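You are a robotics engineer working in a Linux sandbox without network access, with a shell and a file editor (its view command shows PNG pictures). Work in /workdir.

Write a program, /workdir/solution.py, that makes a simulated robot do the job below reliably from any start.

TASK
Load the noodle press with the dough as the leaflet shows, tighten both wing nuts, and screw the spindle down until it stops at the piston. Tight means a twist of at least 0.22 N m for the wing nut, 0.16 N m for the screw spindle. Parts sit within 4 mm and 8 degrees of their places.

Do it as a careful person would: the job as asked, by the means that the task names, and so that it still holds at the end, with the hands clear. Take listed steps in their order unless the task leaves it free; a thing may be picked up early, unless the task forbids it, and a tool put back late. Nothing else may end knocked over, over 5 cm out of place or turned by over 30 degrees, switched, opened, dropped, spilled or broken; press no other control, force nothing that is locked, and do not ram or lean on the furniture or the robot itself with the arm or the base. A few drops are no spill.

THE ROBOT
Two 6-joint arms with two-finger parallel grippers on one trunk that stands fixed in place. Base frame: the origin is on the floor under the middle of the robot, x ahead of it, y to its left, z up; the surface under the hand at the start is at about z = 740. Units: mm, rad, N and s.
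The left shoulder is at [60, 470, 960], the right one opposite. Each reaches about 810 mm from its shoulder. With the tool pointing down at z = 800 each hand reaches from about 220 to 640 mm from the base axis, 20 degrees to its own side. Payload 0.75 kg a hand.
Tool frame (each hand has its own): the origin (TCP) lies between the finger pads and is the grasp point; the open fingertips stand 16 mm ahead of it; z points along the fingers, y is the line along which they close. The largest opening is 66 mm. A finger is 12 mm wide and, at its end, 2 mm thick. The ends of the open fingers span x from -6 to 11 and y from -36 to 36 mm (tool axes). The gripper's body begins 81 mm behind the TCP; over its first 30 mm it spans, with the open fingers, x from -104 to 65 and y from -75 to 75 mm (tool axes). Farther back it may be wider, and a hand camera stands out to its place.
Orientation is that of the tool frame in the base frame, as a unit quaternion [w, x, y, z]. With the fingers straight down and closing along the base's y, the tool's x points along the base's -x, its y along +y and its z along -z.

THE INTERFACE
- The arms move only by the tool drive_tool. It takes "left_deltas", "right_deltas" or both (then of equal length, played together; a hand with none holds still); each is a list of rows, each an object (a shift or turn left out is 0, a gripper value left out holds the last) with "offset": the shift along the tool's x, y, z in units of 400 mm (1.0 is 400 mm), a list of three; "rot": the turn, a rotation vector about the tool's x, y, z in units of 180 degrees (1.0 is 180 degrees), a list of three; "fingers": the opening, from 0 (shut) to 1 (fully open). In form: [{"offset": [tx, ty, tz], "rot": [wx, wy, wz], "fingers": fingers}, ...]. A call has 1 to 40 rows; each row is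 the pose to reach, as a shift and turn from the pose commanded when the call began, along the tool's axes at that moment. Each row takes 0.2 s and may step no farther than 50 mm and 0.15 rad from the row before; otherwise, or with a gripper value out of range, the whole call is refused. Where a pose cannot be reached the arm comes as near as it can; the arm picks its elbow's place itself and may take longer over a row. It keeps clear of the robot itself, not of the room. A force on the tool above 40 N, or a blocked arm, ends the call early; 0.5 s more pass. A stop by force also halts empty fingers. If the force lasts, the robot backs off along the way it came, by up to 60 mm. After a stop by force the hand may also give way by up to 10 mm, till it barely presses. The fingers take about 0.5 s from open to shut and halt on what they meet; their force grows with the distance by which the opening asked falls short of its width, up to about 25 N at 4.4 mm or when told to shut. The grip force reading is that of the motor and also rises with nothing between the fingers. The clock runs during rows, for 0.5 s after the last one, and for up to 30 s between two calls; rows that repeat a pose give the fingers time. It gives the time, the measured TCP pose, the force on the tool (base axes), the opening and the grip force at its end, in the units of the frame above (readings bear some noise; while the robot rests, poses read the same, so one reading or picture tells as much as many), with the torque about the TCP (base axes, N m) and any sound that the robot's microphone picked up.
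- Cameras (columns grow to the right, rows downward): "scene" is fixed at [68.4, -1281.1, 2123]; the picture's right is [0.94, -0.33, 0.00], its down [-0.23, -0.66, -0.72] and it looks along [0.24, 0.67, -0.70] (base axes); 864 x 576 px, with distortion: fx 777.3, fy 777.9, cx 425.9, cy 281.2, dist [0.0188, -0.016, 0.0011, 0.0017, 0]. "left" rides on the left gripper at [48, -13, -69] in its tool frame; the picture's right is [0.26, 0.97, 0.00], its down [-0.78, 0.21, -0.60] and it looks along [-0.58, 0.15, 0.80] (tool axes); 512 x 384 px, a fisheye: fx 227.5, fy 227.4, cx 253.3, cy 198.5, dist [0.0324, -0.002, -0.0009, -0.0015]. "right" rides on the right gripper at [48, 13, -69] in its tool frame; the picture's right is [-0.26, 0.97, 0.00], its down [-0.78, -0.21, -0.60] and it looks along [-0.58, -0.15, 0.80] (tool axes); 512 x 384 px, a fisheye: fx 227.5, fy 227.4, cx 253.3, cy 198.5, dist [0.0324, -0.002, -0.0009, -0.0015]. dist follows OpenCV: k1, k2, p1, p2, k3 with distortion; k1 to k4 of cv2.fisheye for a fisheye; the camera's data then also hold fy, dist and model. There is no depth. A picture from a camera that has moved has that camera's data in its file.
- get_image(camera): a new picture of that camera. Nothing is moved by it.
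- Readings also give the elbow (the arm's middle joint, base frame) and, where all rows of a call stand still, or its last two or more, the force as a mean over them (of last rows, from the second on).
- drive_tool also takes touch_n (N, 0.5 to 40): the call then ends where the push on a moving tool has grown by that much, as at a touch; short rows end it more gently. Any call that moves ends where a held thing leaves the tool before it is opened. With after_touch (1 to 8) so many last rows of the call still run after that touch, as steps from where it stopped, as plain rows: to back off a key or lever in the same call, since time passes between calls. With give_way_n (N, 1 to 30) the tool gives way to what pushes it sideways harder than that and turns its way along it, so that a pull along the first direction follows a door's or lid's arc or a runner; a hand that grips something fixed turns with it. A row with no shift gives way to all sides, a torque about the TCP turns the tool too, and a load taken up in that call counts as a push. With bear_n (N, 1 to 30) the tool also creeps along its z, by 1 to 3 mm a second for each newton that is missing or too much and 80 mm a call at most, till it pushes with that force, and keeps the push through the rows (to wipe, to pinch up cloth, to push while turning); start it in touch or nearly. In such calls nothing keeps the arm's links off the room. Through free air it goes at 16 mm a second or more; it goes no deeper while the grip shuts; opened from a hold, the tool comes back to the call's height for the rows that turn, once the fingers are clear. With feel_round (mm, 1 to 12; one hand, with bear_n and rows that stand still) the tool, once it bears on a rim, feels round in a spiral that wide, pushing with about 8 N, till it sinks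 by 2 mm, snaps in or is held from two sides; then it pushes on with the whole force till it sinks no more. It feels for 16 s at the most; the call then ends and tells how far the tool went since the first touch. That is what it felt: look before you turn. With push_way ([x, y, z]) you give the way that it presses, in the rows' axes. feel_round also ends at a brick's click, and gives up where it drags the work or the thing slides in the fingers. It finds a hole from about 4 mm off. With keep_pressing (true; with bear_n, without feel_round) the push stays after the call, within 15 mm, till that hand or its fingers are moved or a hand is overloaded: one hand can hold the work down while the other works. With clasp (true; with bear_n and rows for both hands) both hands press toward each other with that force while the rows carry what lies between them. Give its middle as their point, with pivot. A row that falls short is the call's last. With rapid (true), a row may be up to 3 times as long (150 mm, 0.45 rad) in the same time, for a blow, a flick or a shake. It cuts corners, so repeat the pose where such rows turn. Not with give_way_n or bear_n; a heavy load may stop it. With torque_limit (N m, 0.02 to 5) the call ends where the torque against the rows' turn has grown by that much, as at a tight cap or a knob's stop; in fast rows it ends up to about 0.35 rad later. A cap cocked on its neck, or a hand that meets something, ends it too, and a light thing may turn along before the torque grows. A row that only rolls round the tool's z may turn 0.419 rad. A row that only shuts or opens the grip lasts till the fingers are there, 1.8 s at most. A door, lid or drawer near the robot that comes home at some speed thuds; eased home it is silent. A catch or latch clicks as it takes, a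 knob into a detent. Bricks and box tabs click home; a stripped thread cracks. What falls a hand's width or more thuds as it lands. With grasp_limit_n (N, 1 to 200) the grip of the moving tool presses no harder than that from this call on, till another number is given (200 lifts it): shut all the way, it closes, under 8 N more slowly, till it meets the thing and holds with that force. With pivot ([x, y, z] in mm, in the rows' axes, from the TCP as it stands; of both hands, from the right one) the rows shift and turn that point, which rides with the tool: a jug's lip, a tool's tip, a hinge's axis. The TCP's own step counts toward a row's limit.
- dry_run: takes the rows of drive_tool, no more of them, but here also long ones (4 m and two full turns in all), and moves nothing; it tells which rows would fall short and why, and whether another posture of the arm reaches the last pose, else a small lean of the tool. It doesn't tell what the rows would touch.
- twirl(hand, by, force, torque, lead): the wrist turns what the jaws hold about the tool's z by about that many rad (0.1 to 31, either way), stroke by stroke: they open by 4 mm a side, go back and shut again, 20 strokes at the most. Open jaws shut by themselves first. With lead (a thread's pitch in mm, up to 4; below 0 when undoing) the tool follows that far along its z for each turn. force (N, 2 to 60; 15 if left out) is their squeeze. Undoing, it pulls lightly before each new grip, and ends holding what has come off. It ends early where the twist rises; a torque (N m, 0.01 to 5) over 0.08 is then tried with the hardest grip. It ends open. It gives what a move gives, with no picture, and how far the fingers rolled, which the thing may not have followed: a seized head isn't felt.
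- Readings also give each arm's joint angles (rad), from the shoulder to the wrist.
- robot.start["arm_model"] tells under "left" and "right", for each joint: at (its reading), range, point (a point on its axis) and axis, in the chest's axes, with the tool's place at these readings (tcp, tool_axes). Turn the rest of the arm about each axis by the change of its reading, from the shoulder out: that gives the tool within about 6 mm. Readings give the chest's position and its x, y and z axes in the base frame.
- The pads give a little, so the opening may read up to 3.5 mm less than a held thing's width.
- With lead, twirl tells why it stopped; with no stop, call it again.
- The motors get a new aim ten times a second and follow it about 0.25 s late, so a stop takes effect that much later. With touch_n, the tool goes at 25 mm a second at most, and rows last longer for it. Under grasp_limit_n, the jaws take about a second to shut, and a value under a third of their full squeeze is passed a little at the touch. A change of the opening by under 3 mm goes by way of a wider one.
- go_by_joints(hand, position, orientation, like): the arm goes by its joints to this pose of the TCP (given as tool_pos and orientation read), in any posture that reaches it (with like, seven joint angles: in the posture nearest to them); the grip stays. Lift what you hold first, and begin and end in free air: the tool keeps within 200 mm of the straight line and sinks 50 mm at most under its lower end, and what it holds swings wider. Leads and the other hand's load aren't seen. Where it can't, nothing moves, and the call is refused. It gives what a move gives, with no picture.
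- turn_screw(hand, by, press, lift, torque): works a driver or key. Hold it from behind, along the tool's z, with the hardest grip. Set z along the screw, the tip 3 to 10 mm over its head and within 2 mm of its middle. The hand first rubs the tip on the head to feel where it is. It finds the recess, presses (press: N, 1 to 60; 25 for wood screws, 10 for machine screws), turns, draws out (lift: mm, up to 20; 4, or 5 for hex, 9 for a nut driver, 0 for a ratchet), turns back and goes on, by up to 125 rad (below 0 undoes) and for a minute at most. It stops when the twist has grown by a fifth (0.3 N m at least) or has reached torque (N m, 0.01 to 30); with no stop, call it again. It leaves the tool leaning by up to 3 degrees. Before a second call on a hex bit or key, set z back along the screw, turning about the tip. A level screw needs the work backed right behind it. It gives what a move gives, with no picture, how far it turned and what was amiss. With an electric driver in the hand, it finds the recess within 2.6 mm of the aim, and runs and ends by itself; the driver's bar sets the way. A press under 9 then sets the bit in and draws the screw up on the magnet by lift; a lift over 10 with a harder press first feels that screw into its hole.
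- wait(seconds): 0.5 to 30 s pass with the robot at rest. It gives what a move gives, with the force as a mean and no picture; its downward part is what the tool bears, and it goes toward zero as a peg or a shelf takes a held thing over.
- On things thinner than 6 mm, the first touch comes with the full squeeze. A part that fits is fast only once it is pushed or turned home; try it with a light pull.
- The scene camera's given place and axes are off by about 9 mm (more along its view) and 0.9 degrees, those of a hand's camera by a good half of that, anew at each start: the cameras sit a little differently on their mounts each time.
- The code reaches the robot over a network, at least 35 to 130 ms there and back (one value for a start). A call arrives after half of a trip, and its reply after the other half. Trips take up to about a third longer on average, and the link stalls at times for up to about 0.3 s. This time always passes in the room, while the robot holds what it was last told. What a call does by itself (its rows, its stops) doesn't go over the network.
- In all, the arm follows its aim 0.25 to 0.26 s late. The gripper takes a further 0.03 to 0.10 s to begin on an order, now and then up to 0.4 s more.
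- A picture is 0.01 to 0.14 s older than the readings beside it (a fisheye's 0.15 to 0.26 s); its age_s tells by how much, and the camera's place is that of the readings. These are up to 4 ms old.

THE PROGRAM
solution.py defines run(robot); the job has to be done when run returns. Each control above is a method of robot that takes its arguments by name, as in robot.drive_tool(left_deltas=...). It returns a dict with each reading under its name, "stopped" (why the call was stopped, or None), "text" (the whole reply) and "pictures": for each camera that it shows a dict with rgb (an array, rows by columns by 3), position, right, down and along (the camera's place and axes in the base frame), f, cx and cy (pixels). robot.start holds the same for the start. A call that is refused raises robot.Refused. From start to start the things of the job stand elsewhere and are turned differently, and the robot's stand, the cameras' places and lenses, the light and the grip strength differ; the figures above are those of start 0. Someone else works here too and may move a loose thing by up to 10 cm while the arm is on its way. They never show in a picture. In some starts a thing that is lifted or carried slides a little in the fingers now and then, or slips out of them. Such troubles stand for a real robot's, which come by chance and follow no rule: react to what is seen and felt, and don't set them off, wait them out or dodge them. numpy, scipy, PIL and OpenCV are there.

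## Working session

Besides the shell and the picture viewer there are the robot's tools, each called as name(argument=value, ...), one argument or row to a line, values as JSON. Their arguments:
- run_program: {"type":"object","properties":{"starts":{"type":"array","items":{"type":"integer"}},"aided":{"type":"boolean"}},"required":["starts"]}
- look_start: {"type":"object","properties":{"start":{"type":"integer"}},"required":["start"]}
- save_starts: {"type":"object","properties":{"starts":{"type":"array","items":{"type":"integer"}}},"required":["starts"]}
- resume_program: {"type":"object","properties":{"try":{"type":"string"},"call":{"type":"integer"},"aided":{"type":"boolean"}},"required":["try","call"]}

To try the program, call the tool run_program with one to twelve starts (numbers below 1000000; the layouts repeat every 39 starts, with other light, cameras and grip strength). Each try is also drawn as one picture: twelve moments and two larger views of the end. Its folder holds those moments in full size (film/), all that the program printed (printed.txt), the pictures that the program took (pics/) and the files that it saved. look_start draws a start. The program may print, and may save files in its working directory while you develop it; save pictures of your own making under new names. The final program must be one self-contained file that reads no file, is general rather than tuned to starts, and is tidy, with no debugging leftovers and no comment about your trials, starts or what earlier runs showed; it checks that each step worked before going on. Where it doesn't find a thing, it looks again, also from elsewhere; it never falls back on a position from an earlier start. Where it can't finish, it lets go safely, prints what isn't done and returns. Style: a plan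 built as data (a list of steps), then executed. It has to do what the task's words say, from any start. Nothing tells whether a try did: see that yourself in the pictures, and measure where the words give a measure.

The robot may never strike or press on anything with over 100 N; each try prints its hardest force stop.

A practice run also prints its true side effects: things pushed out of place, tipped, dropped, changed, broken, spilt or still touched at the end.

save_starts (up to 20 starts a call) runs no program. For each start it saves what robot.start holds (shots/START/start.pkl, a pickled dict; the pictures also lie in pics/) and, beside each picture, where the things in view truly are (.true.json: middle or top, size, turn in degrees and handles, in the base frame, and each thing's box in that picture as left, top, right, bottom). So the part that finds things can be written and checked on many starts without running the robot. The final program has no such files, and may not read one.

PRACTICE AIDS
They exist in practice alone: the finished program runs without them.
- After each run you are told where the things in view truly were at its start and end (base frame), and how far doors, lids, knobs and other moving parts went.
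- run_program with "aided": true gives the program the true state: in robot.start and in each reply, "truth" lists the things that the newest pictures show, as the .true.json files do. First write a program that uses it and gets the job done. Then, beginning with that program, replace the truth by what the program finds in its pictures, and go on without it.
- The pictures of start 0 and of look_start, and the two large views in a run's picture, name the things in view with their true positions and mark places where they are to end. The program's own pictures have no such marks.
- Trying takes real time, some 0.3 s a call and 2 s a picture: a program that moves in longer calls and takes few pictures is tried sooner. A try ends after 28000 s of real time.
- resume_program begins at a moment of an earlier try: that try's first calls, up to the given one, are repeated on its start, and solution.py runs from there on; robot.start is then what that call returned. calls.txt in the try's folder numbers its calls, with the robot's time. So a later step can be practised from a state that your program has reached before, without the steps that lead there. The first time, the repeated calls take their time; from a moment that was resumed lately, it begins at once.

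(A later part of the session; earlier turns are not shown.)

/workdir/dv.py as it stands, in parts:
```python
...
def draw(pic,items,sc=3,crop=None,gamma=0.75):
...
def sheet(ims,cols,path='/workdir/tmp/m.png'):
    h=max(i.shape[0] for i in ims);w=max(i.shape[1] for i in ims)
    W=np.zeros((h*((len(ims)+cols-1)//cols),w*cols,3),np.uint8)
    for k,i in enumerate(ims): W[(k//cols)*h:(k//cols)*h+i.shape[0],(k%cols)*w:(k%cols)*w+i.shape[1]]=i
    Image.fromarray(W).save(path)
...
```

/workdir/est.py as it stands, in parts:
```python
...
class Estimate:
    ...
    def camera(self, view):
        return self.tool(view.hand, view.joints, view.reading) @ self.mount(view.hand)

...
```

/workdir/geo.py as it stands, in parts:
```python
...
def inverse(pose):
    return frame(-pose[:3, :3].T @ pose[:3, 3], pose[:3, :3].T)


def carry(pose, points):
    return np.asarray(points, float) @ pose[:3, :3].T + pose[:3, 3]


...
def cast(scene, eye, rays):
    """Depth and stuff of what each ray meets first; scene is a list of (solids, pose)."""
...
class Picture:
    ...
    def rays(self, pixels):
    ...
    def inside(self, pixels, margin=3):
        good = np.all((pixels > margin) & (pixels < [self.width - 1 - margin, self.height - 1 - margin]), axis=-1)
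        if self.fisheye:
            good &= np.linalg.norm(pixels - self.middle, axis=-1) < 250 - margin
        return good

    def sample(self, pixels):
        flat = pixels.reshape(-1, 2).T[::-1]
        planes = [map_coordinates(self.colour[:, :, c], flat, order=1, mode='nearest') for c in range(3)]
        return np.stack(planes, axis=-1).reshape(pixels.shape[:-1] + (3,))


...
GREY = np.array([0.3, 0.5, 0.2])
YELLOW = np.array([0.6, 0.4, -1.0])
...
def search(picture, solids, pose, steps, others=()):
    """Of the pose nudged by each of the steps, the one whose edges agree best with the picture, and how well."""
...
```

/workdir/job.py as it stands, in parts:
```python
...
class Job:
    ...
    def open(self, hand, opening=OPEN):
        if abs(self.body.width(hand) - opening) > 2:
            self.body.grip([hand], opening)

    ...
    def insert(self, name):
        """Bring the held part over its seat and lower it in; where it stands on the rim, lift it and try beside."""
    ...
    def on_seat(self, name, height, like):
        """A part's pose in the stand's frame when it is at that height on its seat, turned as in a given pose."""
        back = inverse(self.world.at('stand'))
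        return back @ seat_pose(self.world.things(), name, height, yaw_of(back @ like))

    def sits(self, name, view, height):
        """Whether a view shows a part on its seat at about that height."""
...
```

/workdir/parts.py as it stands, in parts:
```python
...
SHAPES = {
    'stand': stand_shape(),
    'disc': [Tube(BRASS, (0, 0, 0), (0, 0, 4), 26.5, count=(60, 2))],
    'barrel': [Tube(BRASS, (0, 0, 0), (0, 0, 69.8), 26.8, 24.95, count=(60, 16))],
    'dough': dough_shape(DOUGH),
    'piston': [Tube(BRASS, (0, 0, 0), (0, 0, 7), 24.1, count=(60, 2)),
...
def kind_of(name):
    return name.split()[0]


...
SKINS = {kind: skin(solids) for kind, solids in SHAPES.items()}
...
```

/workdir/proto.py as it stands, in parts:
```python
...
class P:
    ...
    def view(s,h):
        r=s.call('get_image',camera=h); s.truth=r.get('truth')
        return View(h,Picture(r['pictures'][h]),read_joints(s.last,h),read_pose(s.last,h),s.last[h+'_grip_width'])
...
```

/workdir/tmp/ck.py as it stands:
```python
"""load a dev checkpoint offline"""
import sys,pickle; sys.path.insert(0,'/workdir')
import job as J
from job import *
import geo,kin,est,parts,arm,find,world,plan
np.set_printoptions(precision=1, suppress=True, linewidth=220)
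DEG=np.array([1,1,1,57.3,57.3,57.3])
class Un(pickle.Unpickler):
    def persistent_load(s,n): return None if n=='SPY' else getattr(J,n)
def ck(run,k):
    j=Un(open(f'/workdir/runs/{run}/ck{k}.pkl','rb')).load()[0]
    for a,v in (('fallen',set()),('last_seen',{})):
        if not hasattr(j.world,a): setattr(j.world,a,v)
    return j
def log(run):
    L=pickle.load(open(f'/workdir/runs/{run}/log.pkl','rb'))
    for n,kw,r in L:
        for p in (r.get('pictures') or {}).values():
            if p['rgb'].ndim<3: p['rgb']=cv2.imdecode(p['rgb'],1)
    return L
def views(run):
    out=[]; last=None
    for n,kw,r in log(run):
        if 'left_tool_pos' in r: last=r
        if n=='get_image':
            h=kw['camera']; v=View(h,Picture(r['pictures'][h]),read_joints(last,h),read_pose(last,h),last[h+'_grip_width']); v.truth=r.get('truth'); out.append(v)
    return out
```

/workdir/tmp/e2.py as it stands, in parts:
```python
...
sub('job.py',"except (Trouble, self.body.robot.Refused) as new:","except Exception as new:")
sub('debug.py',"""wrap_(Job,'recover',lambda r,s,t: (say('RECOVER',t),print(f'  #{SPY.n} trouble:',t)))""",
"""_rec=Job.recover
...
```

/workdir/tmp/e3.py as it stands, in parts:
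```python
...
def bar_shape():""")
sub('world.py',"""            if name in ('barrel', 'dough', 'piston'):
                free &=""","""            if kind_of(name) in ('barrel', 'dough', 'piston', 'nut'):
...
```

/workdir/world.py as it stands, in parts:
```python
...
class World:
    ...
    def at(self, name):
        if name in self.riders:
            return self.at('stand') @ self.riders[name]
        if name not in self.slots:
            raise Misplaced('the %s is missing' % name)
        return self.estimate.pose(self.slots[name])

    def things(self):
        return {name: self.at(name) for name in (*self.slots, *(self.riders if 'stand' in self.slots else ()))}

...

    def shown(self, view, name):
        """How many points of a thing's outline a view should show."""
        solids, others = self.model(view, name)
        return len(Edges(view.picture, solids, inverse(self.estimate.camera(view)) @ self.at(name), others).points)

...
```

run_program(
  starts=[1,6,21,28,9,11,25,30,34,37],
  aided=true,
)

```text
start 1: the program ran to its end; ended at 822 s after 305 calls; force stops 0; side effects: none; picture: runs/043_start1/film.png
truly, at the start (base frame, mm): noodle disc middle [487.0, 247.0, 782.0], turned 130.0 degrees; press barrel middle [327.0, 129.0, 775.0], turned 129.0 degrees; rice dough roll middle [341.0, 29.0, 762.0], turned -78.0 degrees; piston middle [392.0, -276.0, 762.0], turned -158.0 degrees; bridge bar middle [508.0, -220.0, 750.0], turned 95.0 degrees; wing nut middle [389.0, -364.0, 752.0], turned -179.0 degrees; wing nut middle [539.0, -337.0, 752.0], turned 48.0 degrees; screw spindle middle [525.0, 201.0, 786.0], turned 40.0 degrees; press stand middle [494.0, 20.0, 844.0], turned -90.0 degrees; parts block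 middle [506.0, 224.0, 760.0], turned -50.0 degrees; steel saucer middle [370.0, 340.0, 745.0], turned 90.0 degrees
truly, at the end (base frame, mm): press barrel middle [471.0, 20.0, 862.0], turned 117.0 degrees; rice dough roll middle [382.0, 6.0, 762.0], turned -77.0 degrees; piston middle [470.0, 21.0, 849.0], turned 139.0 degrees; bridge bar middle [508.0, -220.0, 750.0], turned 95.0 degrees; wing nut middle [389.0, -364.0, 752.0], turned -179.0 degrees; wing nut middle [539.0, -337.0, 752.0], turned 48.0 degrees; screw spindle middle [525.0, 201.0, 786.0], turned 40.0 degrees; steel saucer middle [370.0, 340.0, 745.0], turned 90.0 degrees; parts block middle [506.0, 224.0, 760.0], turned -50.0 degrees
  #58 trouble: the barrel is not where it was
drop dough 7 10 [468.5  22.  930.6]
  #92 trouble: dropped on purpose
drop piston 8 14 [383.2   4.4 906.1]
  #107 trouble: dropped on purpose
  #143 trouble: the piston is not where it was
  #176 trouble: the piston is not to be seen
  #208 trouble: the piston is not to be seen
  #240 trouble: the piston is not to be seen
  #272 trouble: the piston is not to be seen
FAILED set the piston on the dough the piston is not to be seen
0@0 1@4 2@33 3@54 4@82 5@95 end@305 t822 cpu308 pics126

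start 6: the program ran to its end; ended at 346 s after 158 calls; force stops 0; side effects: none; picture: runs/043_start6/film.png
truly, at the start (base frame, mm): noodle disc middle [576.0, 330.0, 782.0], turned 102.0 degrees; press barrel middle [316.0, 149.0, 775.0], turned 85.0 degrees; rice dough roll middle [414.0, 474.0, 762.0], turned 160.0 degrees; piston middle [411.0, -186.0, 762.0], turned -58.0 degrees; bridge bar middle [303.0, -178.0, 750.0], turned 91.0 degrees; wing nut middle [465.0, -265.0, 752.0], turned -166.0 degrees; wing nut middle [328.0, -446.0, 752.0], turned 155.0 degrees; screw spindle middle [589.0, 271.0, 786.0], turned 12.0 degrees; press stand middle [494.0, 20.0, 844.0], turned -90.0 degrees; steel saucer middle [370.0, 340.0, 745.0], turned 90.0 degrees; parts block middle [583.0, 301.0, 760.0], turned -78.0 degrees; leaflet middle [661.0, -362.0, 873.0], turned -85.0 degrees
truly, at the end (base frame, mm): press barrel middle [471.0, 20.0, 862.0], turned 91.0 degrees; rice dough roll middle [473.0, 19.0, 849.0], turned 98.0 degrees; piston middle [471.0, 19.0, 894.0], turned -67.0 degrees; bridge bar middle [303.0, -178.0, 750.0], turned 91.0 degrees; wing nut middle [465.0, -265.0, 752.0], turned -166.0 degrees; wing nut middle [328.0, -446.0, 752.0], turned 155.0 degrees; screw spindle middle [589.0, 271.0, 786.0], turned 12.0 degrees; press stand middle [494.0, 20.0, 844.0], turned -90.0 degrees; steel saucer middle [370.0, 340.0, 745.0], turned 90.0 degrees; parts block middle [583.0, 301.0, 760.0], turned -78.0 degrees; leaflet middle [661.0, -362.0, 873.0], turned -85.0 degrees
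drop dough 5 21 [542.2 353.2 870. ]
  #81 trouble: dropped on purpose
  #112 trouble: the piston is not where it was
drop piston 3 13 [ 400.9 -137.   841.8]
  #131 trouble: dropped on purpose
0@0 1@4 2@33 3@52 4@71 5@108 end@158 t346 cpu90 pics57

start 21: the program ran to its end; ended at 417 s after 180 calls; force stops 0; side effects: none; picture: runs/043_start21/film.png
truly, at the start (base frame, mm): noodle disc middle [548.0, 270.0, 782.0], turned 92.0 degrees; press barrel middle [289.0, 69.0, 775.0], turned 38.0 degrees; rice dough roll middle [350.0, 422.0, 762.0], turned -100.0 degrees; piston middle [305.0, -191.0, 762.0], turned -10.0 degrees; bridge bar middle [478.0, -220.0, 750.0], turned 121.0 degrees; wing nut middle [308.0, -272.0, 752.0], turned 23.0 degrees; wing nut middle [418.0, -345.0, 752.0], turned 45.0 degrees; screw spindle middle [549.0, 210.0, 786.0], turned 2.0 degrees; press stand middle [444.0, -30.0, 844.0], turned -90.0 degrees; steel saucer middle [320.0, 290.0, 745.0], turned 90.0 degrees; parts block middle [548.0, 240.0, 760.0], turned -88.0 degrees
truly, at the end (base frame, mm): press barrel middle [420.0, -30.0, 862.0], turned 23.0 degrees; rice dough roll middle [420.0, -28.0, 849.0], turned 122.0 degrees; piston middle [420.0, -31.0, 894.0], turned 0.0 degrees; bridge bar middle [478.0, -220.0, 750.0], turned 121.0 degrees; wing nut middle [308.0, -272.0, 752.0], turned 23.0 degrees; wing nut middle [418.0, -345.0, 752.0], turned 45.0 degrees; screw spindle middle [549.0, 210.0, 786.0], turned 2.0 degrees; press stand middle [444.0, -30.0, 844.0], turned -90.0 degrees; steel saucer middle [320.0, 290.0, 745.0], turned 90.0 degrees; leaflet middle [688.0, -202.0, 873.0], turned -80.0 degrees; parts block middle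 [549.0, 240.0, 760.0], turned -88.0 degrees
drop dough 8 19 [522.2 209.4 904.6]
  #83 trouble: dropped on purpose
drop piston 7 11 [388.8 -27.1 928.2]
  #150 trouble: dropped on purpose
0@0 1@4 2@33 3@54 4@72 5@138 end@180 t416 cpu116 pics66

start 28: the program ran to its end; ended at 409 s after 188 calls; force stops 0; side effects: none; picture: runs/043_start28/film.png
truly, at the start (base frame, mm): noodle disc middle [498.0, 335.0, 782.0], turned 96.0 degrees; press barrel middle [304.0, 30.0, 775.0], turned 40.0 degrees; rice dough roll middle [627.0, 162.0, 762.0], turned 159.0 degrees; piston middle [284.0, -67.0, 762.0], turned 7.0 degrees; bridge bar middle [525.0, -264.0, 750.0], turned -9.0 degrees; wing nut middle [276.0, -181.0, 752.0], turned -16.0 degrees; wing nut middle [393.0, -423.0, 752.0], turned 172.0 degrees; screw spindle middle [505.0, 275.0, 786.0], turned 6.0 degrees; press stand middle [494.0, 20.0, 844.0], turned -90.0 degrees; steel saucer middle [370.0, 340.0, 745.0], turned 90.0 degrees; parts block middle [501.0, 305.0, 760.0], turned -84.0 degrees
truly, at the end (base frame, mm): press barrel middle [470.0, 20.0, 862.0], turned 50.0 degrees; rice dough roll middle [471.0, 20.0, 849.0], turned -141.0 degrees; piston middle [470.0, 19.0, 894.0], turned -153.0 degrees; bridge bar middle [525.0, -264.0, 750.0], turned -9.0 degrees; wing nut middle [276.0, -181.0, 752.0], turned -16.0 degrees; wing nut middle [393.0, -423.0, 752.0], turned 172.0 degrees; screw spindle middle [505.0, 275.0, 786.0], turned 6.0 degrees; press stand middle [494.0, 20.0, 844.0], turned -90.0 degrees; steel saucer middle [370.0, 340.0, 745.0], turned 90.0 degrees; parts block middle [501.0, 305.0, 760.0], turned -84.0 degrees; leaflet middle [806.0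, -132.0, 873.0], turned -90.0 degrees
drop dough 20 44 [608.9 104.7 901. ]
  #82 trouble: dropped on purpose
drop piston 18 40 [386.4 -45.8 909.4]
  #122 trouble: dropped on purpose
  #161 trouble: the piston is not where it was
0@0 1@4 2@33 3@51 4@70 5@111 end@188 t409 cpu102 pics69

start 9: the program ran to its end; ended at 742 s after 275 calls; force stops 0; side effects: press dough on the floor; picture: runs/043_start9/film.png
truly, at the start (base frame, mm): noodle disc middle [621.0, 295.0, 782.0], turned 73.0 degrees; press barrel middle [676.0, 128.0, 775.0], turned 99.0 degrees; rice dough roll middle [300.0, 405.0, 762.0], turned -106.0 degrees; piston middle [335.0, -66.0, 762.0], turned 175.0 degrees; bridge bar middle [350.0, -358.0, 750.0], turned -18.0 degrees; wing nut middle [416.0, -193.0, 752.0], turned -3.0 degrees; wing nut middle [520.0, -266.0, 752.0], turned 129.0 degrees; screw spindle middle [603.0, 238.0, 786.0], turned -17.0 degrees; press stand middle [494.0, 20.0, 844.0], turned -90.0 degrees; leaflet middle [660.0, -308.0, 873.0], turned -91.0 degrees; steel saucer middle [370.0, 340.0, 745.0], turned 90.0 degrees
truly, at the end (base frame, mm): noodle disc middle [470.0, 20.0, 825.0], turned 148.0 degrees; press barrel middle [470.0, 19.0, 862.0], turned 114.0 degrees; piston middle [335.0, -66.0, 762.0], turned 175.0 degrees; bridge bar middle [350.0, -358.0, 750.0], turned -18.0 degrees; wing nut middle [416.0, -193.0, 752.0], turned -3.0 degrees; wing nut middle [520.0, -266.0, 752.0], turned 129.0 degrees; screw spindle middle [603.0, 238.0, 786.0], turned -17.0 degrees; steel saucer middle [370.0, 340.0, 745.0], turned 90.0 degrees; leaflet middle [660.0, -308.0, 873.0], turned -91.0 degrees; parts block middle [612.0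, 266.0, 760.0], turned -107.0 degrees
drop dough 11 17 [390.7  48.2 907.5]
  #80 trouble: dropped on purpose
  #114 trouble: the dough lies where no hand can take hold of it
  #146 trouble: the dough lies where no hand can take hold of it
  #178 trouble: the dough lies where no hand can take hold of it
  #210 trouble: the dough is not to be seen
  #242 trouble: the dough is not to be seen
FAILED put the dough into the barrel the dough is not to be seen
0@0 1@4 2@33 3@52 4@70 end@275 t742 cpu287 pics120

start 11: the program ran to its end; ended at 147 s after 56 calls; force stops 0; side effects: none; picture: runs/043_start11/film.png
truly, at the start (base frame, mm): noodle disc middle [532.0, 307.0, 782.0], turned 77.0 degrees; press barrel middle [325.0, 92.0, 775.0], turned -157.0 degrees; rice dough roll middle [645.0, 89.0, 762.0], turned 5.0 degrees; piston middle [382.0, -236.0, 762.0], turned 52.0 degrees; bridge bar middle [502.0, -243.0, 750.0], turned -33.0 degrees; wing nut middle [309.0, -189.0, 752.0], turned 142.0 degrees; wing nut middle [513.0, -333.0, 752.0], turned 100.0 degrees; screw spindle middle [518.0, 248.0, 786.0], turned -13.0 degrees; press stand middle [494.0, 20.0, 844.0], turned -90.0 degrees; steel saucer middle [370.0, 340.0, 745.0], turned 90.0 degrees; parts block middle [525.0, 278.0, 760.0], turned -103.0 degrees
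truly, at the end (base frame, mm): noodle disc middle [458.0, 11.0, 742.0], turned 160.0 degrees; press barrel middle [323.0, 92.0, 775.0], turned -158.0 degrees; rice dough roll middle [645.0, 89.0, 762.0], turned 5.0 degrees; piston middle [382.0, -236.0, 762.0], turned 52.0 degrees; bridge bar middle [502.0, -243.0, 750.0], turned -33.0 degrees; wing nut middle [309.0, -189.0, 752.0], turned 142.0 degrees; wing nut middle [513.0, -333.0, 752.0], turned 100.0 degrees; screw spindle middle [518.0, 248.0, 786.0], turned -13.0 degrees; steel saucer middle [370.0, 340.0, 745.0], turned 90.0 degrees; parts block middle [525.0, 278.0, 760.0], turned -103.0 degrees; press stand middle [494.0, 20.0, 844.0], turned -90.0 degrees
d.at('stand')): z=p.grasp[:3,2]; say(f' plan {name} {p.hand} merit {p.merit:.1f} lean {math.degrees(math.atan2(z[0],-z[2])):.0f} side {z[1]*57.3:.0f} yaw {p.yaw*57.3:.0f}')
                                          ~~~~~~^^^^^^^^^
KeyError: 'stand'

  #54 trouble: 'stand'
~~~~~~~~~~~~~^^^^^^^^^^^^^^^^^^^^^^^^^^^^^^^^^^^^^^^^^^^^^^^^^^^^^^^^^
  File "solution.py", line 1587, in plan_way_aside
    if name in riders or not plan_carry({other: things[other] for other in others}, name, to_seat=False).hand:
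                             ~~~~~~~~~~^^^^^^^^^^^^^^^^^^^^^^^^^^^^^^^^^^^^^^^^^^^^^^^^^^^^^^^^^^^^^^^^^
  File "solution.py", line 2233, in plan_carry
    if least<0 and p.hand and np.allclose(things['stand'],JOB.world.at('stand')): z=p.grasp[:3,2]; say(f' plan {name} {p.hand} merit {p.merit:.1f} lean {math.degrees(math.atan2(z[0],-z[2])):.0f} side {z[1]*57.3:.0f} yaw {p.yaw*57.3:.0f}')
                                          ~~~~~~^^^^^^^^^
KeyError: 'stand'

  #55 trouble: 'stand'
~~~~~~~~~~~~~^^^^^^^^^^^^^^^^^^^^^^^^^^^^^^^^^^^^^^^^^^^^^^^^^^^^^^^^^
  File "solution.py", line 1587, in plan_way_aside
    if name in riders or not plan_carry({other: things[other] for other in others}, name, to_seat=False).hand:
                             ~~~~~~~~~~^^^^^^^^^^^^^^^^^^^^^^^^^^^^^^^^^^^^^^^^^^^^^^^^^^^^^^^^^^^^^^^^^
  File "solution.py", line 2233, in plan_carry
    if least<0 and p.hand and np.allclose(things['stand'],JOB.world.at('stand')): z=p.grasp[:3,2]; say(f' plan {name} {p.hand} merit {p.merit:.1f} lean {math.degrees(math.atan2(z[0],-z[2])):.0f} side {z[1]*57.3:.0f} yaw {p.yaw*57.3:.0f}')
                                          ~~~~~~^^^^^^^^^
KeyError: 'stand'

  #55 trouble: 'stand'
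~~~~~~~~~~~~~^^^^^^^^^^^^^^^^^^^^^^^^^^^^^^^^^^^^^^^^^^^^^^^^^^^^^^^^^
  File "solution.py", line 1587, in plan_way_aside
    if name in riders or not plan_carry({other: things[other] for other in others}, name, to_seat=False).hand:
                             ~~~~~~~~~~^^^^^^^^^^^^^^^^^^^^^^^^^^^^^^^^^^^^^^^^^^^^^^^^^^^^^^^^^^^^^^^^^
  File "solution.py", line 2233, in plan_carry
    if least<0 and p.hand and np.allclose(things['stand'],JOB.world.at('stand')): z=p.grasp[:3,2]; say(f' plan {name} {p.hand} merit {p.merit:.1f} lean {math.degrees(math.atan2(z[0],-z[2])):.0f} side {z[1]*57.3:.0f} yaw {p.yaw*57.3:.0f}')
                                          ~~~~~~^^^^^^^^^
KeyError: 'stand'

FAILED lay the disc in the ring 'stand'
0@0 1@4 2@33 end@56 t147 cpu53 pics20

start 25: the program ran to its end; ended at 356 s after 168 calls; force stops 0; side effects: none; picture: runs/043_start25/film.png
truly, at the start (base frame, mm): noodle disc middle [543.0, 225.0, 782.0], turned 86.0 degrees; press barrel middle [691.0, 114.0, 775.0], turned -109.0 degrees; rice dough roll middle [654.0, 335.0, 762.0], turned 71.0 degrees; piston middle [483.0, -188.0, 762.0], turned 0.0 degrees; bridge bar middle [566.0, -222.0, 750.0], turned 94.0 degrees; wing nut middle [445.0, -290.0, 752.0], turned 39.0 degrees; wing nut middle [333.0, -355.0, 752.0], turned -95.0 degrees; screw spindle middle [539.0, 165.0, 786.0], turned -4.0 degrees; press stand middle [544.0, -30.0, 844.0], turned -90.0 degrees; steel saucer middle [420.0, 290.0, 745.0], turned 90.0 degrees; parts block middle [541.0, 195.0, 760.0], turned -94.0 degrees
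truly, at the end (base frame, mm): press barrel middle [520.0, -30.0, 862.0], turned -93.0 degrees; rice dough roll middle [520.0, -27.0, 849.0], turned 26.0 degrees; piston middle [521.0, -30.0, 894.0], turned -15.0 degrees; bridge bar middle [566.0, -222.0, 750.0], turned 94.0 degrees; wing nut middle [445.0, -290.0, 752.0], turned 39.0 degrees; wing nut middle [333.0, -355.0, 752.0], turned -95.0 degrees; screw spindle middle [539.0, 165.0, 786.0], turned -4.0 degrees; press stand middle [544.0, -30.0, 844.0], turned -90.0 degrees; parts block middle [541.0, 195.0, 760.0], turned -94.0 degrees; steel saucer middle [420.0, 290.0, 745.0], turned 90.0 degrees; leaflet middle [809.0, -253.0, 873.0], turned -87.0 degrees
drop dough 12 18 [558.3   8.3 942.9]
  #79 trouble: dropped on purpose
  #94 trouble: the dough is not where it was
drop piston 8 12 [488.4 -23.7 924.1]
  #141 trouble: dropped on purpose
0@0 1@4 2@33 3@51 4@69 5@129 end@168 t356 cpu75 pics58

start 30: the program ran to its end; ended at 350 s after 163 calls; force stops 0; side effects: none; picture: runs/043_start30/film.png
truly, at the start (base frame, mm): noodle disc middle [487.0, 322.0, 782.0], turned 107.0 degrees; press barrel middle [391.0, 271.0, 775.0], turned -12.0 degrees; rice dough roll middle [299.0, 497.0, 762.0], turned -12.0 degrees; piston middle [511.0, -113.0, 762.0], turned 56.0 degrees; bridge bar middle [530.0, -282.0, 750.0], turned 121.0 degrees; wing nut middle [369.0, -144.0, 752.0], turned -42.0 degrees; wing nut middle [385.0, -314.0, 752.0], turned 32.0 degrees; screw spindle middle [505.0, 264.0, 786.0], turned 17.0 degrees; press stand middle [494.0, 70.0, 844.0], turned -90.0 degrees; parts block middle [496.0, 293.0, 760.0], turned -73.0 degrees; steel saucer middle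 [370.0, 390.0, 745.0], turned 90.0 degrees
truly, at the end (base frame, mm): press barrel middle [470.0, 71.0, 862.0], turned -20.0 degrees; piston middle [471.0, 71.0, 894.0], turned 58.0 degrees; bridge bar middle [530.0, -282.0, 750.0], turned 121.0 degrees; wing nut middle [369.0, -144.0, 752.0], turned -42.0 degrees; wing nut middle [385.0, -314.0, 752.0], turned 32.0 degrees; screw spindle middle [505.0, 264.0, 786.0], turned 17.0 degrees; press stand middle [494.0, 70.0, 844.0], turned -90.0 degrees; parts block middle [496.0, 293.0, 760.0], turned -73.0 degrees; steel saucer middle [370.0, 390.0, 745.0], turned 90.0 degrees
  #60 trouble: the barrel is not to be made out in the fingers
drop dough 10 18 [403.9 167.2 887.8]
  #96 trouble: dropped on purpose
drop piston 7 14 [386.4   3.5 903.2]
  #135 trouble: dropped on purpose
0@0 1@4 2@33 3@52 4@86 5@123 end@163 t350 cpu102 pics59

start 34: the program ran to its end; ended at 286 s after 145 calls; force stops 0; side effects: none; picture: runs/043_start34/film.png
truly, at the start (base frame, mm): noodle disc middle [610.0, 344.0, 782.0], turned 96.0 degrees; press barrel middle [432.0, 7.0, 775.0], turned 81.0 degrees; rice dough roll middle [414.0, 121.0, 762.0], turned 3.0 degrees; piston middle [427.0, -148.0, 762.0], turned -167.0 degrees; bridge bar middle [624.0, -190.0, 750.0], turned -121.0 degrees; wing nut middle [497.0, -193.0, 752.0], turned -14.0 degrees; wing nut middle [485.0, -355.0, 752.0], turned 140.0 degrees; screw spindle middle [617.0, 284.0, 786.0], turned 6.0 degrees; press stand middle [594.0, 70.0, 844.0], turned -90.0 degrees
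truly, at the end (base frame, mm): press barrel middle [571.0, 71.0, 862.0], turned 86.0 degrees; piston middle [571.0, 70.0, 894.0], turned -117.0 degrees; bridge bar middle [624.0, -190.0, 750.0], turned -121.0 degrees; wing nut middle [497.0, -193.0, 752.0], turned -14.0 degrees; wing nut middle [485.0, -355.0, 752.0], turned 140.0 degrees; screw spindle middle [617.0, 284.0, 786.0], turned 6.0 degrees; press stand middle [594.0, 70.0, 844.0], turned -90.0 degrees; parts block middle [613.0, 314.0, 760.0], turned -84.0 degrees; leaflet middle [890.0, -64.0, 873.0], turned -94.0 degrees; steel saucer middle [470.0, 390.0, 745.0], turned 90.0 degrees
drop dough 2 10 [442.4  98.6 866.1]
  #80 trouble: dropped on purpose
drop piston 6 12 [483.6  18.8 913.9]
  #118 trouble: dropped on purpose
0@0 1@4 2@33 3@50 4@69 5@107 end@145 t286 cpu68 pics53

start 37: the program ran to its end; ended at 717 s after 271 calls; force stops 0; side effects: press dough on the floor; picture: runs/043_start37/film.png
truly, at the start (base frame, mm): noodle disc middle [576.0, 388.0, 782.0], turned 68.0 degrees; press barrel middle [347.0, 239.0, 775.0], turned 145.0 degrees; rice dough roll middle [359.0, 47.0, 762.0], turned -112.0 degrees; piston middle [339.0, -118.0, 762.0], turned -88.0 degrees; bridge bar middle [581.0, -198.0, 750.0], turned 61.0 degrees; wing nut middle [328.0, -43.0, 752.0], turned -6.0 degrees; wing nut middle [363.0, -272.0, 752.0], turned -128.0 degrees; screw spindle middle [553.0, 332.0, 786.0], turned -22.0 degrees; press stand middle [494.0, 70.0, 844.0], turned -90.0 degrees; steel saucer middle [370.0, 390.0, 745.0], turned 90.0 degrees; parts block middle [565.0, 360.0, 760.0], turned -112.0 degrees
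truly, at the end (base frame, mm): press barrel middle [470.0, 70.0, 862.0], turned 129.0 degrees; piston middle [470.0, 70.0, 849.0], turned -170.0 degrees; bridge bar middle [581.0, -198.0, 750.0], turned 61.0 degrees; wing nut middle [285.0, -69.0, 752.0], turned 46.0 degrees; wing nut middle [363.0, -272.0, 752.0], turned -128.0 degrees; screw spindle middle [553.0, 332.0, 786.0], turned -22.0 degrees; steel saucer middle [370.0, 390.0, 745.0], turned 90.0 degrees; parts block middle [565.0, 360.0, 760.0], turned -112.0 degrees; press stand middle [494.0, 70.0, 844.0], turned -90.0 degrees
drop dough 7 10 [463.5  69.2 924.3]
  #82 trouble: dropped on purpose
drop piston 22 41 [368.  -36.3 890. ]
  #98 trouble: dropped on purpose
  #109 trouble: the piston is not where it was
  #141 trouble: the piston is not where it was
  #174 trouble: the piston is not to be seen
  #206 trouble: the piston is not to be seen
  #238 trouble: the piston is not to be seen
FAILED set the piston on the dough the piston is not to be seen
0@0 1@4 2@33 3@54 4@72 5@85 end@271 t717 cpu261 pics111
```

```bash
cd /workdir; grep -H -E "rider dough|held dough" runs/043_*/trace.txt | sed 's/runs.//; s/.trace.txt//' | cut -c1-160 | grep rider;  grep -h -E "rider dough" runs/041_*/trace.txt | cut -c1-130; cat > tmp/d1.py <<'E'
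import sys,re; sys.path.insert(0,'tmp')
from ck import *
from dv import draw, sheet
ims=[]
for run in ('043_start1','043_start37','043_start25','043_start30','041_start13','041_start54'):
    k=[int(re.search(r' p(\d+)',l).group(1)) for l in open(f'runs/{run}/trace.txt') if 'rider dough' in l][-1]
    ims.append(draw(views(run)[k-1].picture,[],1.0))
sheet(ims,3)
E
python3 tmp/d1.py
```

```text
043_start1:#95 t193   rider dough p35 0.12 0.38 0.42 MOVED d [ 1.  -0.4  1.3  1.2  2.7  0. ] [ 1.1 -0.9 88.3] tilt 3.0 TRUE [386.0, -11.0] z-2.0 yaw-74.0 tilt90
043_start21:#138 t322   rider dough p52 0.55 0.87 MOVED d [ 0.   1.   2.1 -2.8 -0.   0. ] [ 0.   1.1 89.1] tilt 3.2 TRUE [420.0, -28.0] z87.0 yaw122.0 tilt0
043_start25:#129 t266   rider dough p45 0.68 0.85 MOVED d [ 0.9  0.   0.3 -0.8  1.7  0. ] [ 1.1  0.4 87.3] tilt 1.9 TRUE [520.0, -27.0] z87.0 yaw27.0 tilt0
043_start28:#111 t226   rider dough p40 0.7 0.76 0.52  d [ 0.6  0.4  0.  -0.2  0.3  0. ] [ 0.6 -0.2 87. ] tilt 0.1 TRUE [471.0, 20.0] z87.0 yaw-141.0 tilt0
043_start30:#123 t270   rider dough p46 0.52 0.63 0.46 MOVED d [ 0.7  0.1  2.5 -1.   1.4  0. ] [ 0.7  0.7 89.5] tilt 1.5 TRUE [471.0, 71.0] z87.0 yaw48.0 tilt0
043_start34:#107 t208   rider dough p40 0.52 0.71 0.78 MOVED d [ 0.7  0.4  2.8 -1.2  1.3 -0. ] [ 1.2  0.6 89.8] tilt 1.9 TRUE [572.0, 71.0] z87.0 yaw-13.0 tilt0
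043_start37:#85 t164   rider dough p31 0.12 0.57 0.58 MOVED d [ 1.4 -0.5 -1.5  1.3  4.   0. ] [ 1.4 -0.1 85.5] tilt 4.6 TRUE [323.0, -64.0] z-749.0 yaw53.0 tilt
043_start6:#108 t224   rider dough p40 0.33 0.73 0.73 MOVED d [ 0.9 -0.2  2.3  0.6  2.5 -0. ] [ 1.8 -0.4 89.3] tilt 2.3 TRUE [473.0, 19.0] z87.0 yaw98.0 tilt0
#87 t172   rider dough p34 0.46 0.67 0.69 MOVED d [-0.2 -0.8  4.2 -0.9  2.5  0. ] [ 0.6 -0.6 91.2] tilt 2.7 TRUE [521.0, 71.0] z87
#90 t179   rider dough p35 0.76 0.74 0.73  d [ 0.5 -0.1  1.3  0.   0.2 -0. ] [ 1.4  0.2 88.3] tilt 0.3 TRUE [521.0, 71.0] z87.0 ya
#88 t172   rider dough p34 0.62 0.88 MOVED d [ 0.3  1.   1.6 -2.7  0.7  0. ] [ 0.6  1.1 88.6] tilt 2.6 TRUE [520.0, 23.0] z87.0 ya
#93 t184   rider dough p34 0.46 0.55 0.52 MOVED d [ 0.6 -0.6  2.4  1.9  2.   0. ] [ 0.4  0.1 89.4] tilt 2.7 TRUE [521.0, 69.0] z87
#96 t184   rider dough p35 0.73 0.73 0.59  d [ 0.1  0.3  0.4 -0.2  0.   0. ] [-0.6  0.8 87.4] tilt 0.2 TRUE [520.0, 71.0] z87.0 ya
#93 t183   rider dough p34 0.42 0.69 0.67 MOVED d [ 0.5  0.6  2.5 -1.   1.1  0. ] [ 0.1  0.8 89.5] tilt 1.1 TRUE [471.0, 21.0] z87
#100 t205   rider dough p38 0.52 0.87 MOVED d [ 1.   0.4  2.3 -1.2  2.8  0. ] [ 1.3 -0.  89.3] tilt 2.7 TRUE [472.0, -29.0] z87.0 
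#86 t170   rider dough p34 0.8 0.78  d [ 0.5 -0.3  0.2  0.2  0.3  0. ] [ 0.7  0.1 87.2] tilt 0.5 TRUE [521.0, -30.0] z87.0 yaw153.
#118 t220   rider dough p44 0.69 0.65 0.67  d [ 0.4 -0.5  1.5  0.2  0.2 -0. ] [ 0.8 -0.6 88.5] tilt 0.4 TRUE [421.0, 19.0] z87.0 y
#89 t163   rider dough p34 0.64 0.61 0.57  d [ 0.7  0.2  1.3 -0.1  0.4 -0. ] [ 1.2  0.1 88.3] tilt 0.5 TRUE [471.0, 71.0] z87.0 ya
#118 t222   rider dough p39 0.39 0.67 0.72 MOVED d [ 0.5  0.9  1.6 -2.4  1.2  0. ] [ 0.6  0.7 88.6] tilt 2.7 TRUE [522.0, -79.0] z
#90 t177   rider dough p34 0.77 0.81  d [-0.2  0.7  0.3 -0.4 -0.1  0. ] [-0.   0.7 87.3] tilt 0.4 TRUE [569.0, 21.0] z87.0 yaw45.0
#91 t178   rider dough p34 0.46 0.86 MOVED d [ 1.   0.5  2.  -1.2  2.8  0. ] [ 1.1  0.6 89. ] tilt 3.3 TRUE [523.0, 21.0] z87.0 ya
```

View /workdir/tmp/m.png

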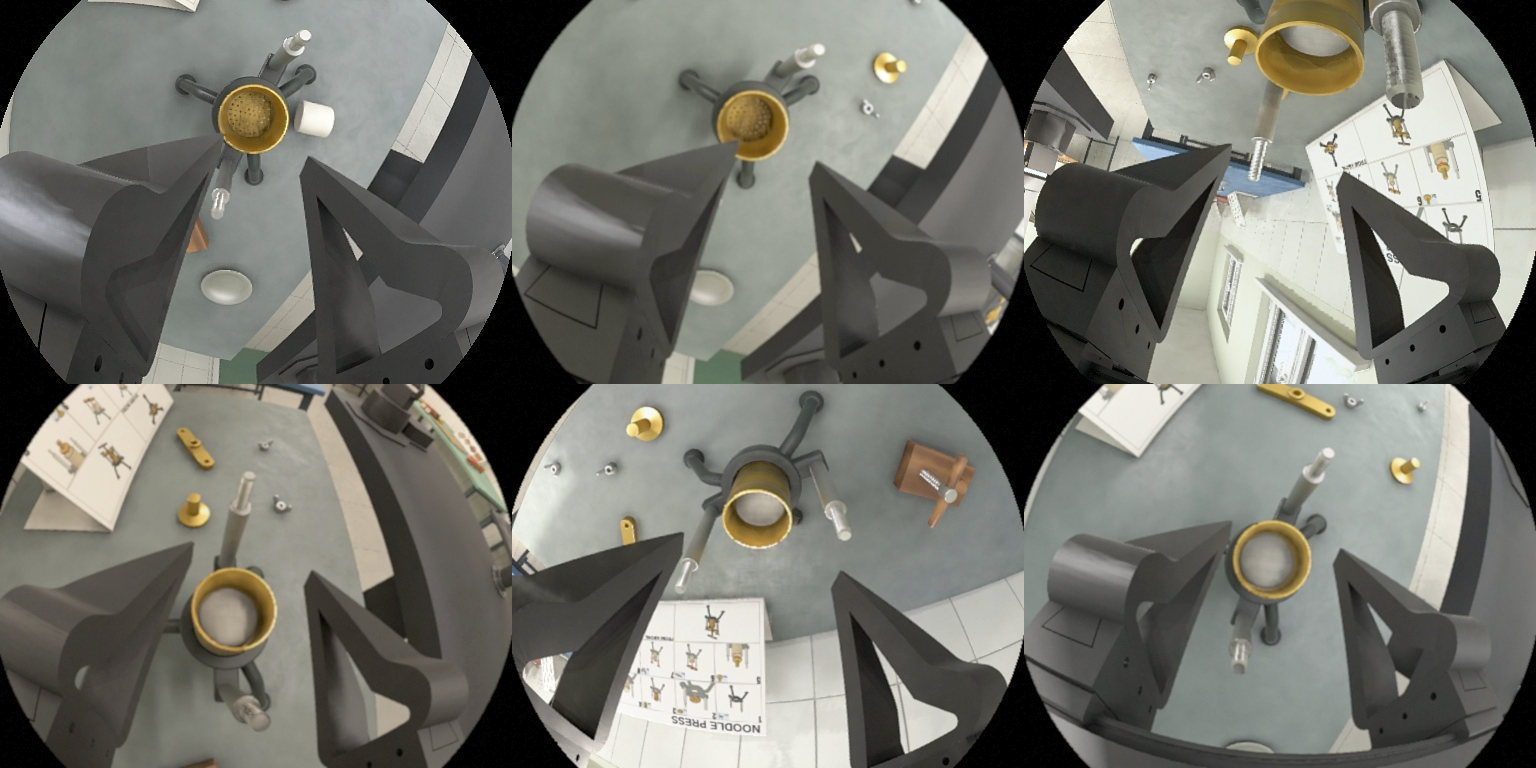

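```bash
cd /workdir; cat > tmp/e5.py <<'E'
import sys; sys.path.insert(0,'tmp'); from sub import sub
sub('world.py','''    def shown(self, view, name):''','''    def yellowness(self, view, name):
        """How yellow a view is where it should show a thing; None if it shows too little of it."""
        picture, pose = view.picture, inverse(self.estimate.camera(view)) @ self.at(name)
        pixels = picture.pixels(carry(pose, SKINS[kind_of(name)] * [0.7, 0.7, 1]))
        pixels = pixels[picture.inside(pixels)]
        own, others = (cast(scene, np.zeros(3), picture.rays(pixels))[0]
                       for scene in ([(SHAPES[kind_of(name)], pose)], self.scene(view, name)))
        colours = picture.sample(pixels[own < others])
        return np.median(colours @ YELLOW / (colours @ GREY + 8)) if len(colours) > 10 else None

    def shown(self, view, name):''')
sub('debug.py',"and p.hand and np.allclose(things['stand']","and p.hand and 'stand' in things and np.allclose(things['stand']")
E
python3 tmp/e5.py; cat > tmp/y.py <<'E'
import sys,re,glob,os; sys.path.insert(0,'tmp')
from ck import *
for run in sys.argv[1:]:
    run=os.path.basename(run); V=views(run); o=[]
    T=open(f'runs/{run}/trace.txt').read().split('STEP ')
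    for name,k in (('disc',2),('barrel',3),('dough',4),('piston',5),('bar',7)):
        try:
            j=ck(run,k+1); blk=[b for b in T if b.startswith(f'{k} ')][0]
            p=[int(x) for x in re.findall(rf'rider {name} p(\d+)',blk)][-1]
            y=j.world.yellowness(V[p-1],name); o.append(f'{name} '+('None' if y is None else f'{y:.2f}'))
            if name=='dough':
                w=j.world; w.riders['piston']=j.on_seat('piston',132,w.at('stand')); w.riders['dough']=j.on_seat('dough',87,w.at('stand')); y=w.yellowness(V[p-1],'piston'); o.append('(absent piston '+('None' if y is None else f'{y:.2f}')+f" sits {j.sits('piston',V[p-1],132)})")
        except Exception as e: o.append('-')
    print(run,*o,flush=True)
E
export OMP_NUM_THREADS=1; (python3 tmp/y.py runs/041_* > tmp/pa.txt &); python3 tmp/y.py runs/043_* runs/039_start{85,94,96,109,110,114,121}; sleep 2; cat tmp/pa.txt
```

```text
043_start1 disc 0.70 barrel 1.03 dough 0.69 (absent piston 0.69 sits False) - -
043_start11 - - - - -
043_start21 disc 0.78 barrel 1.03 dough 0.21 (absent piston 0.21 sits False) piston 0.84 -
043_start25 disc 0.69 barrel 0.73 dough 0.11 (absent piston 0.74 sits False) piston 0.69 -
043_start28 disc 0.68 barrel 1.05 dough 0.16 (absent piston 0.16 sits True) piston 0.74 -
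043_start30 disc 0.74 barrel 1.03 dough 0.19 (absent piston 0.19 sits False) piston 0.79 -
043_start34 disc 0.74 barrel 1.03 dough 0.25 (absent piston 0.25 sits False) piston 0.79 -
043_start37 disc 0.72 barrel 1.03 dough 0.70 (absent piston 0.70 sits False) - -
043_start6 disc 0.74 barrel 1.04 dough 0.18 (absent piston 0.17 sits False) piston 0.77 -
043_start9 disc 0.71 barrel 0.70 - - -
039_start85 disc 0.69 barrel 1.06 dough 0.22 (absent piston 0.35 sits False) piston 0.77 bar 0.78
039_start94 disc 0.69 barrel 0.95 dough 0.07 (absent piston 0.07 sits True) piston 0.68 bar 0.69
039_start96 disc 0.68 barrel 1.08 dough 0.13 (absent piston 0.12 sits False) piston 0.80 bar 0.77
039_start109 disc 0.66 barrel 1.03 dough 0.08 (absent piston 0.08 sits False) piston 0.68 bar 0.72
039_start110 disc 0.78 barrel 1.07 dough 0.27 (absent piston 0.27 sits False) piston 0.81 bar 0.72
039_start114 disc 0.69 barrel 1.03 dough 0.16 (absent piston 0.20 sits False) piston 0.78 bar 0.68
039_start121 disc 0.74 barrel 1.06 dough 0.21 (absent piston 0.22 sits False) piston 0.81 bar 0.78
041_start13 disc 0.70 barrel 1.02 dough 0.15 (absent piston 0.17 sits False) piston 0.73 bar 0.73
041_start41 disc 0.69 barrel 1.01 dough 0.13 (absent piston 0.13 sits True) piston 0.74 bar 0.72
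041_start49 disc 0.76 barrel 1.12 dough 0.27 (absent piston 0.27 sits True) piston 0.78 bar 0.78
041_start51 disc 0.75 barrel 1.08 dough 0.17 (absent piston 0.17 sits False) piston 0.77 bar 0.73
041_start53 disc 0.73 barrel 1.06 dough 0.14 (absent piston 0.14 sits True) piston 0.76 bar 0.75
041_start54 disc 0.69 barrel 1.05 dough 0.09 (absent piston 0.09 sits False) piston 0.73 bar 0.71
041_start58 disc 0.69 barrel 1.04 dough 0.14 (absent piston 0.13 sits False) piston 0.74 bar 0.73
041_start59 disc 0.73 barrel 1.02 dough 0.17 (absent piston 0.17 sits False) piston 0.68 bar 0.71
041_start62 disc 0.70 barrel 1.05 dough 0.14 (absent piston 0.13 sits False) piston 0.73 bar 0.71
041_start66 disc 0.74 barrel 0.76 dough 0.14 (absent piston 0.15 sits False) piston 0.76 bar 0.74
041_start68 disc 0.70 barrel 0.75 dough 0.14 (absent piston 0.13 sits True) piston 0.90 bar 0.72
041_start72 disc 0.63 barrel 0.96 dough 0.05 (absent piston 0.04 sits False) piston 0.66 bar 0.72
```

```bash
cd /workdir && wc -l geo.py kin.py est.py parts.py find.py arm.py world.py plan.py job.py debug.py drop.py && cat cfg.json && cat mkd.sh
```

```text
   433 geo.py
    74 kin.py
    98 est.py
   151 parts.py
   136 find.py
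   175 arm.py
   206 world.py
   368 plan.py
   566 job.py
    89 debug.py
    17 drop.py
  2313 total
{"last":5,"drop":["dough","piston"],"frac":[0.25,0.75]}
#!/bin/bash
cd /workdir; ./mk.sh geo.py kin.py est.py parts.py arm.py find.py world.py plan.py job.py "$@" && python3 -c "import ast,sys;ast.parse(open('solution.py').read())"
```

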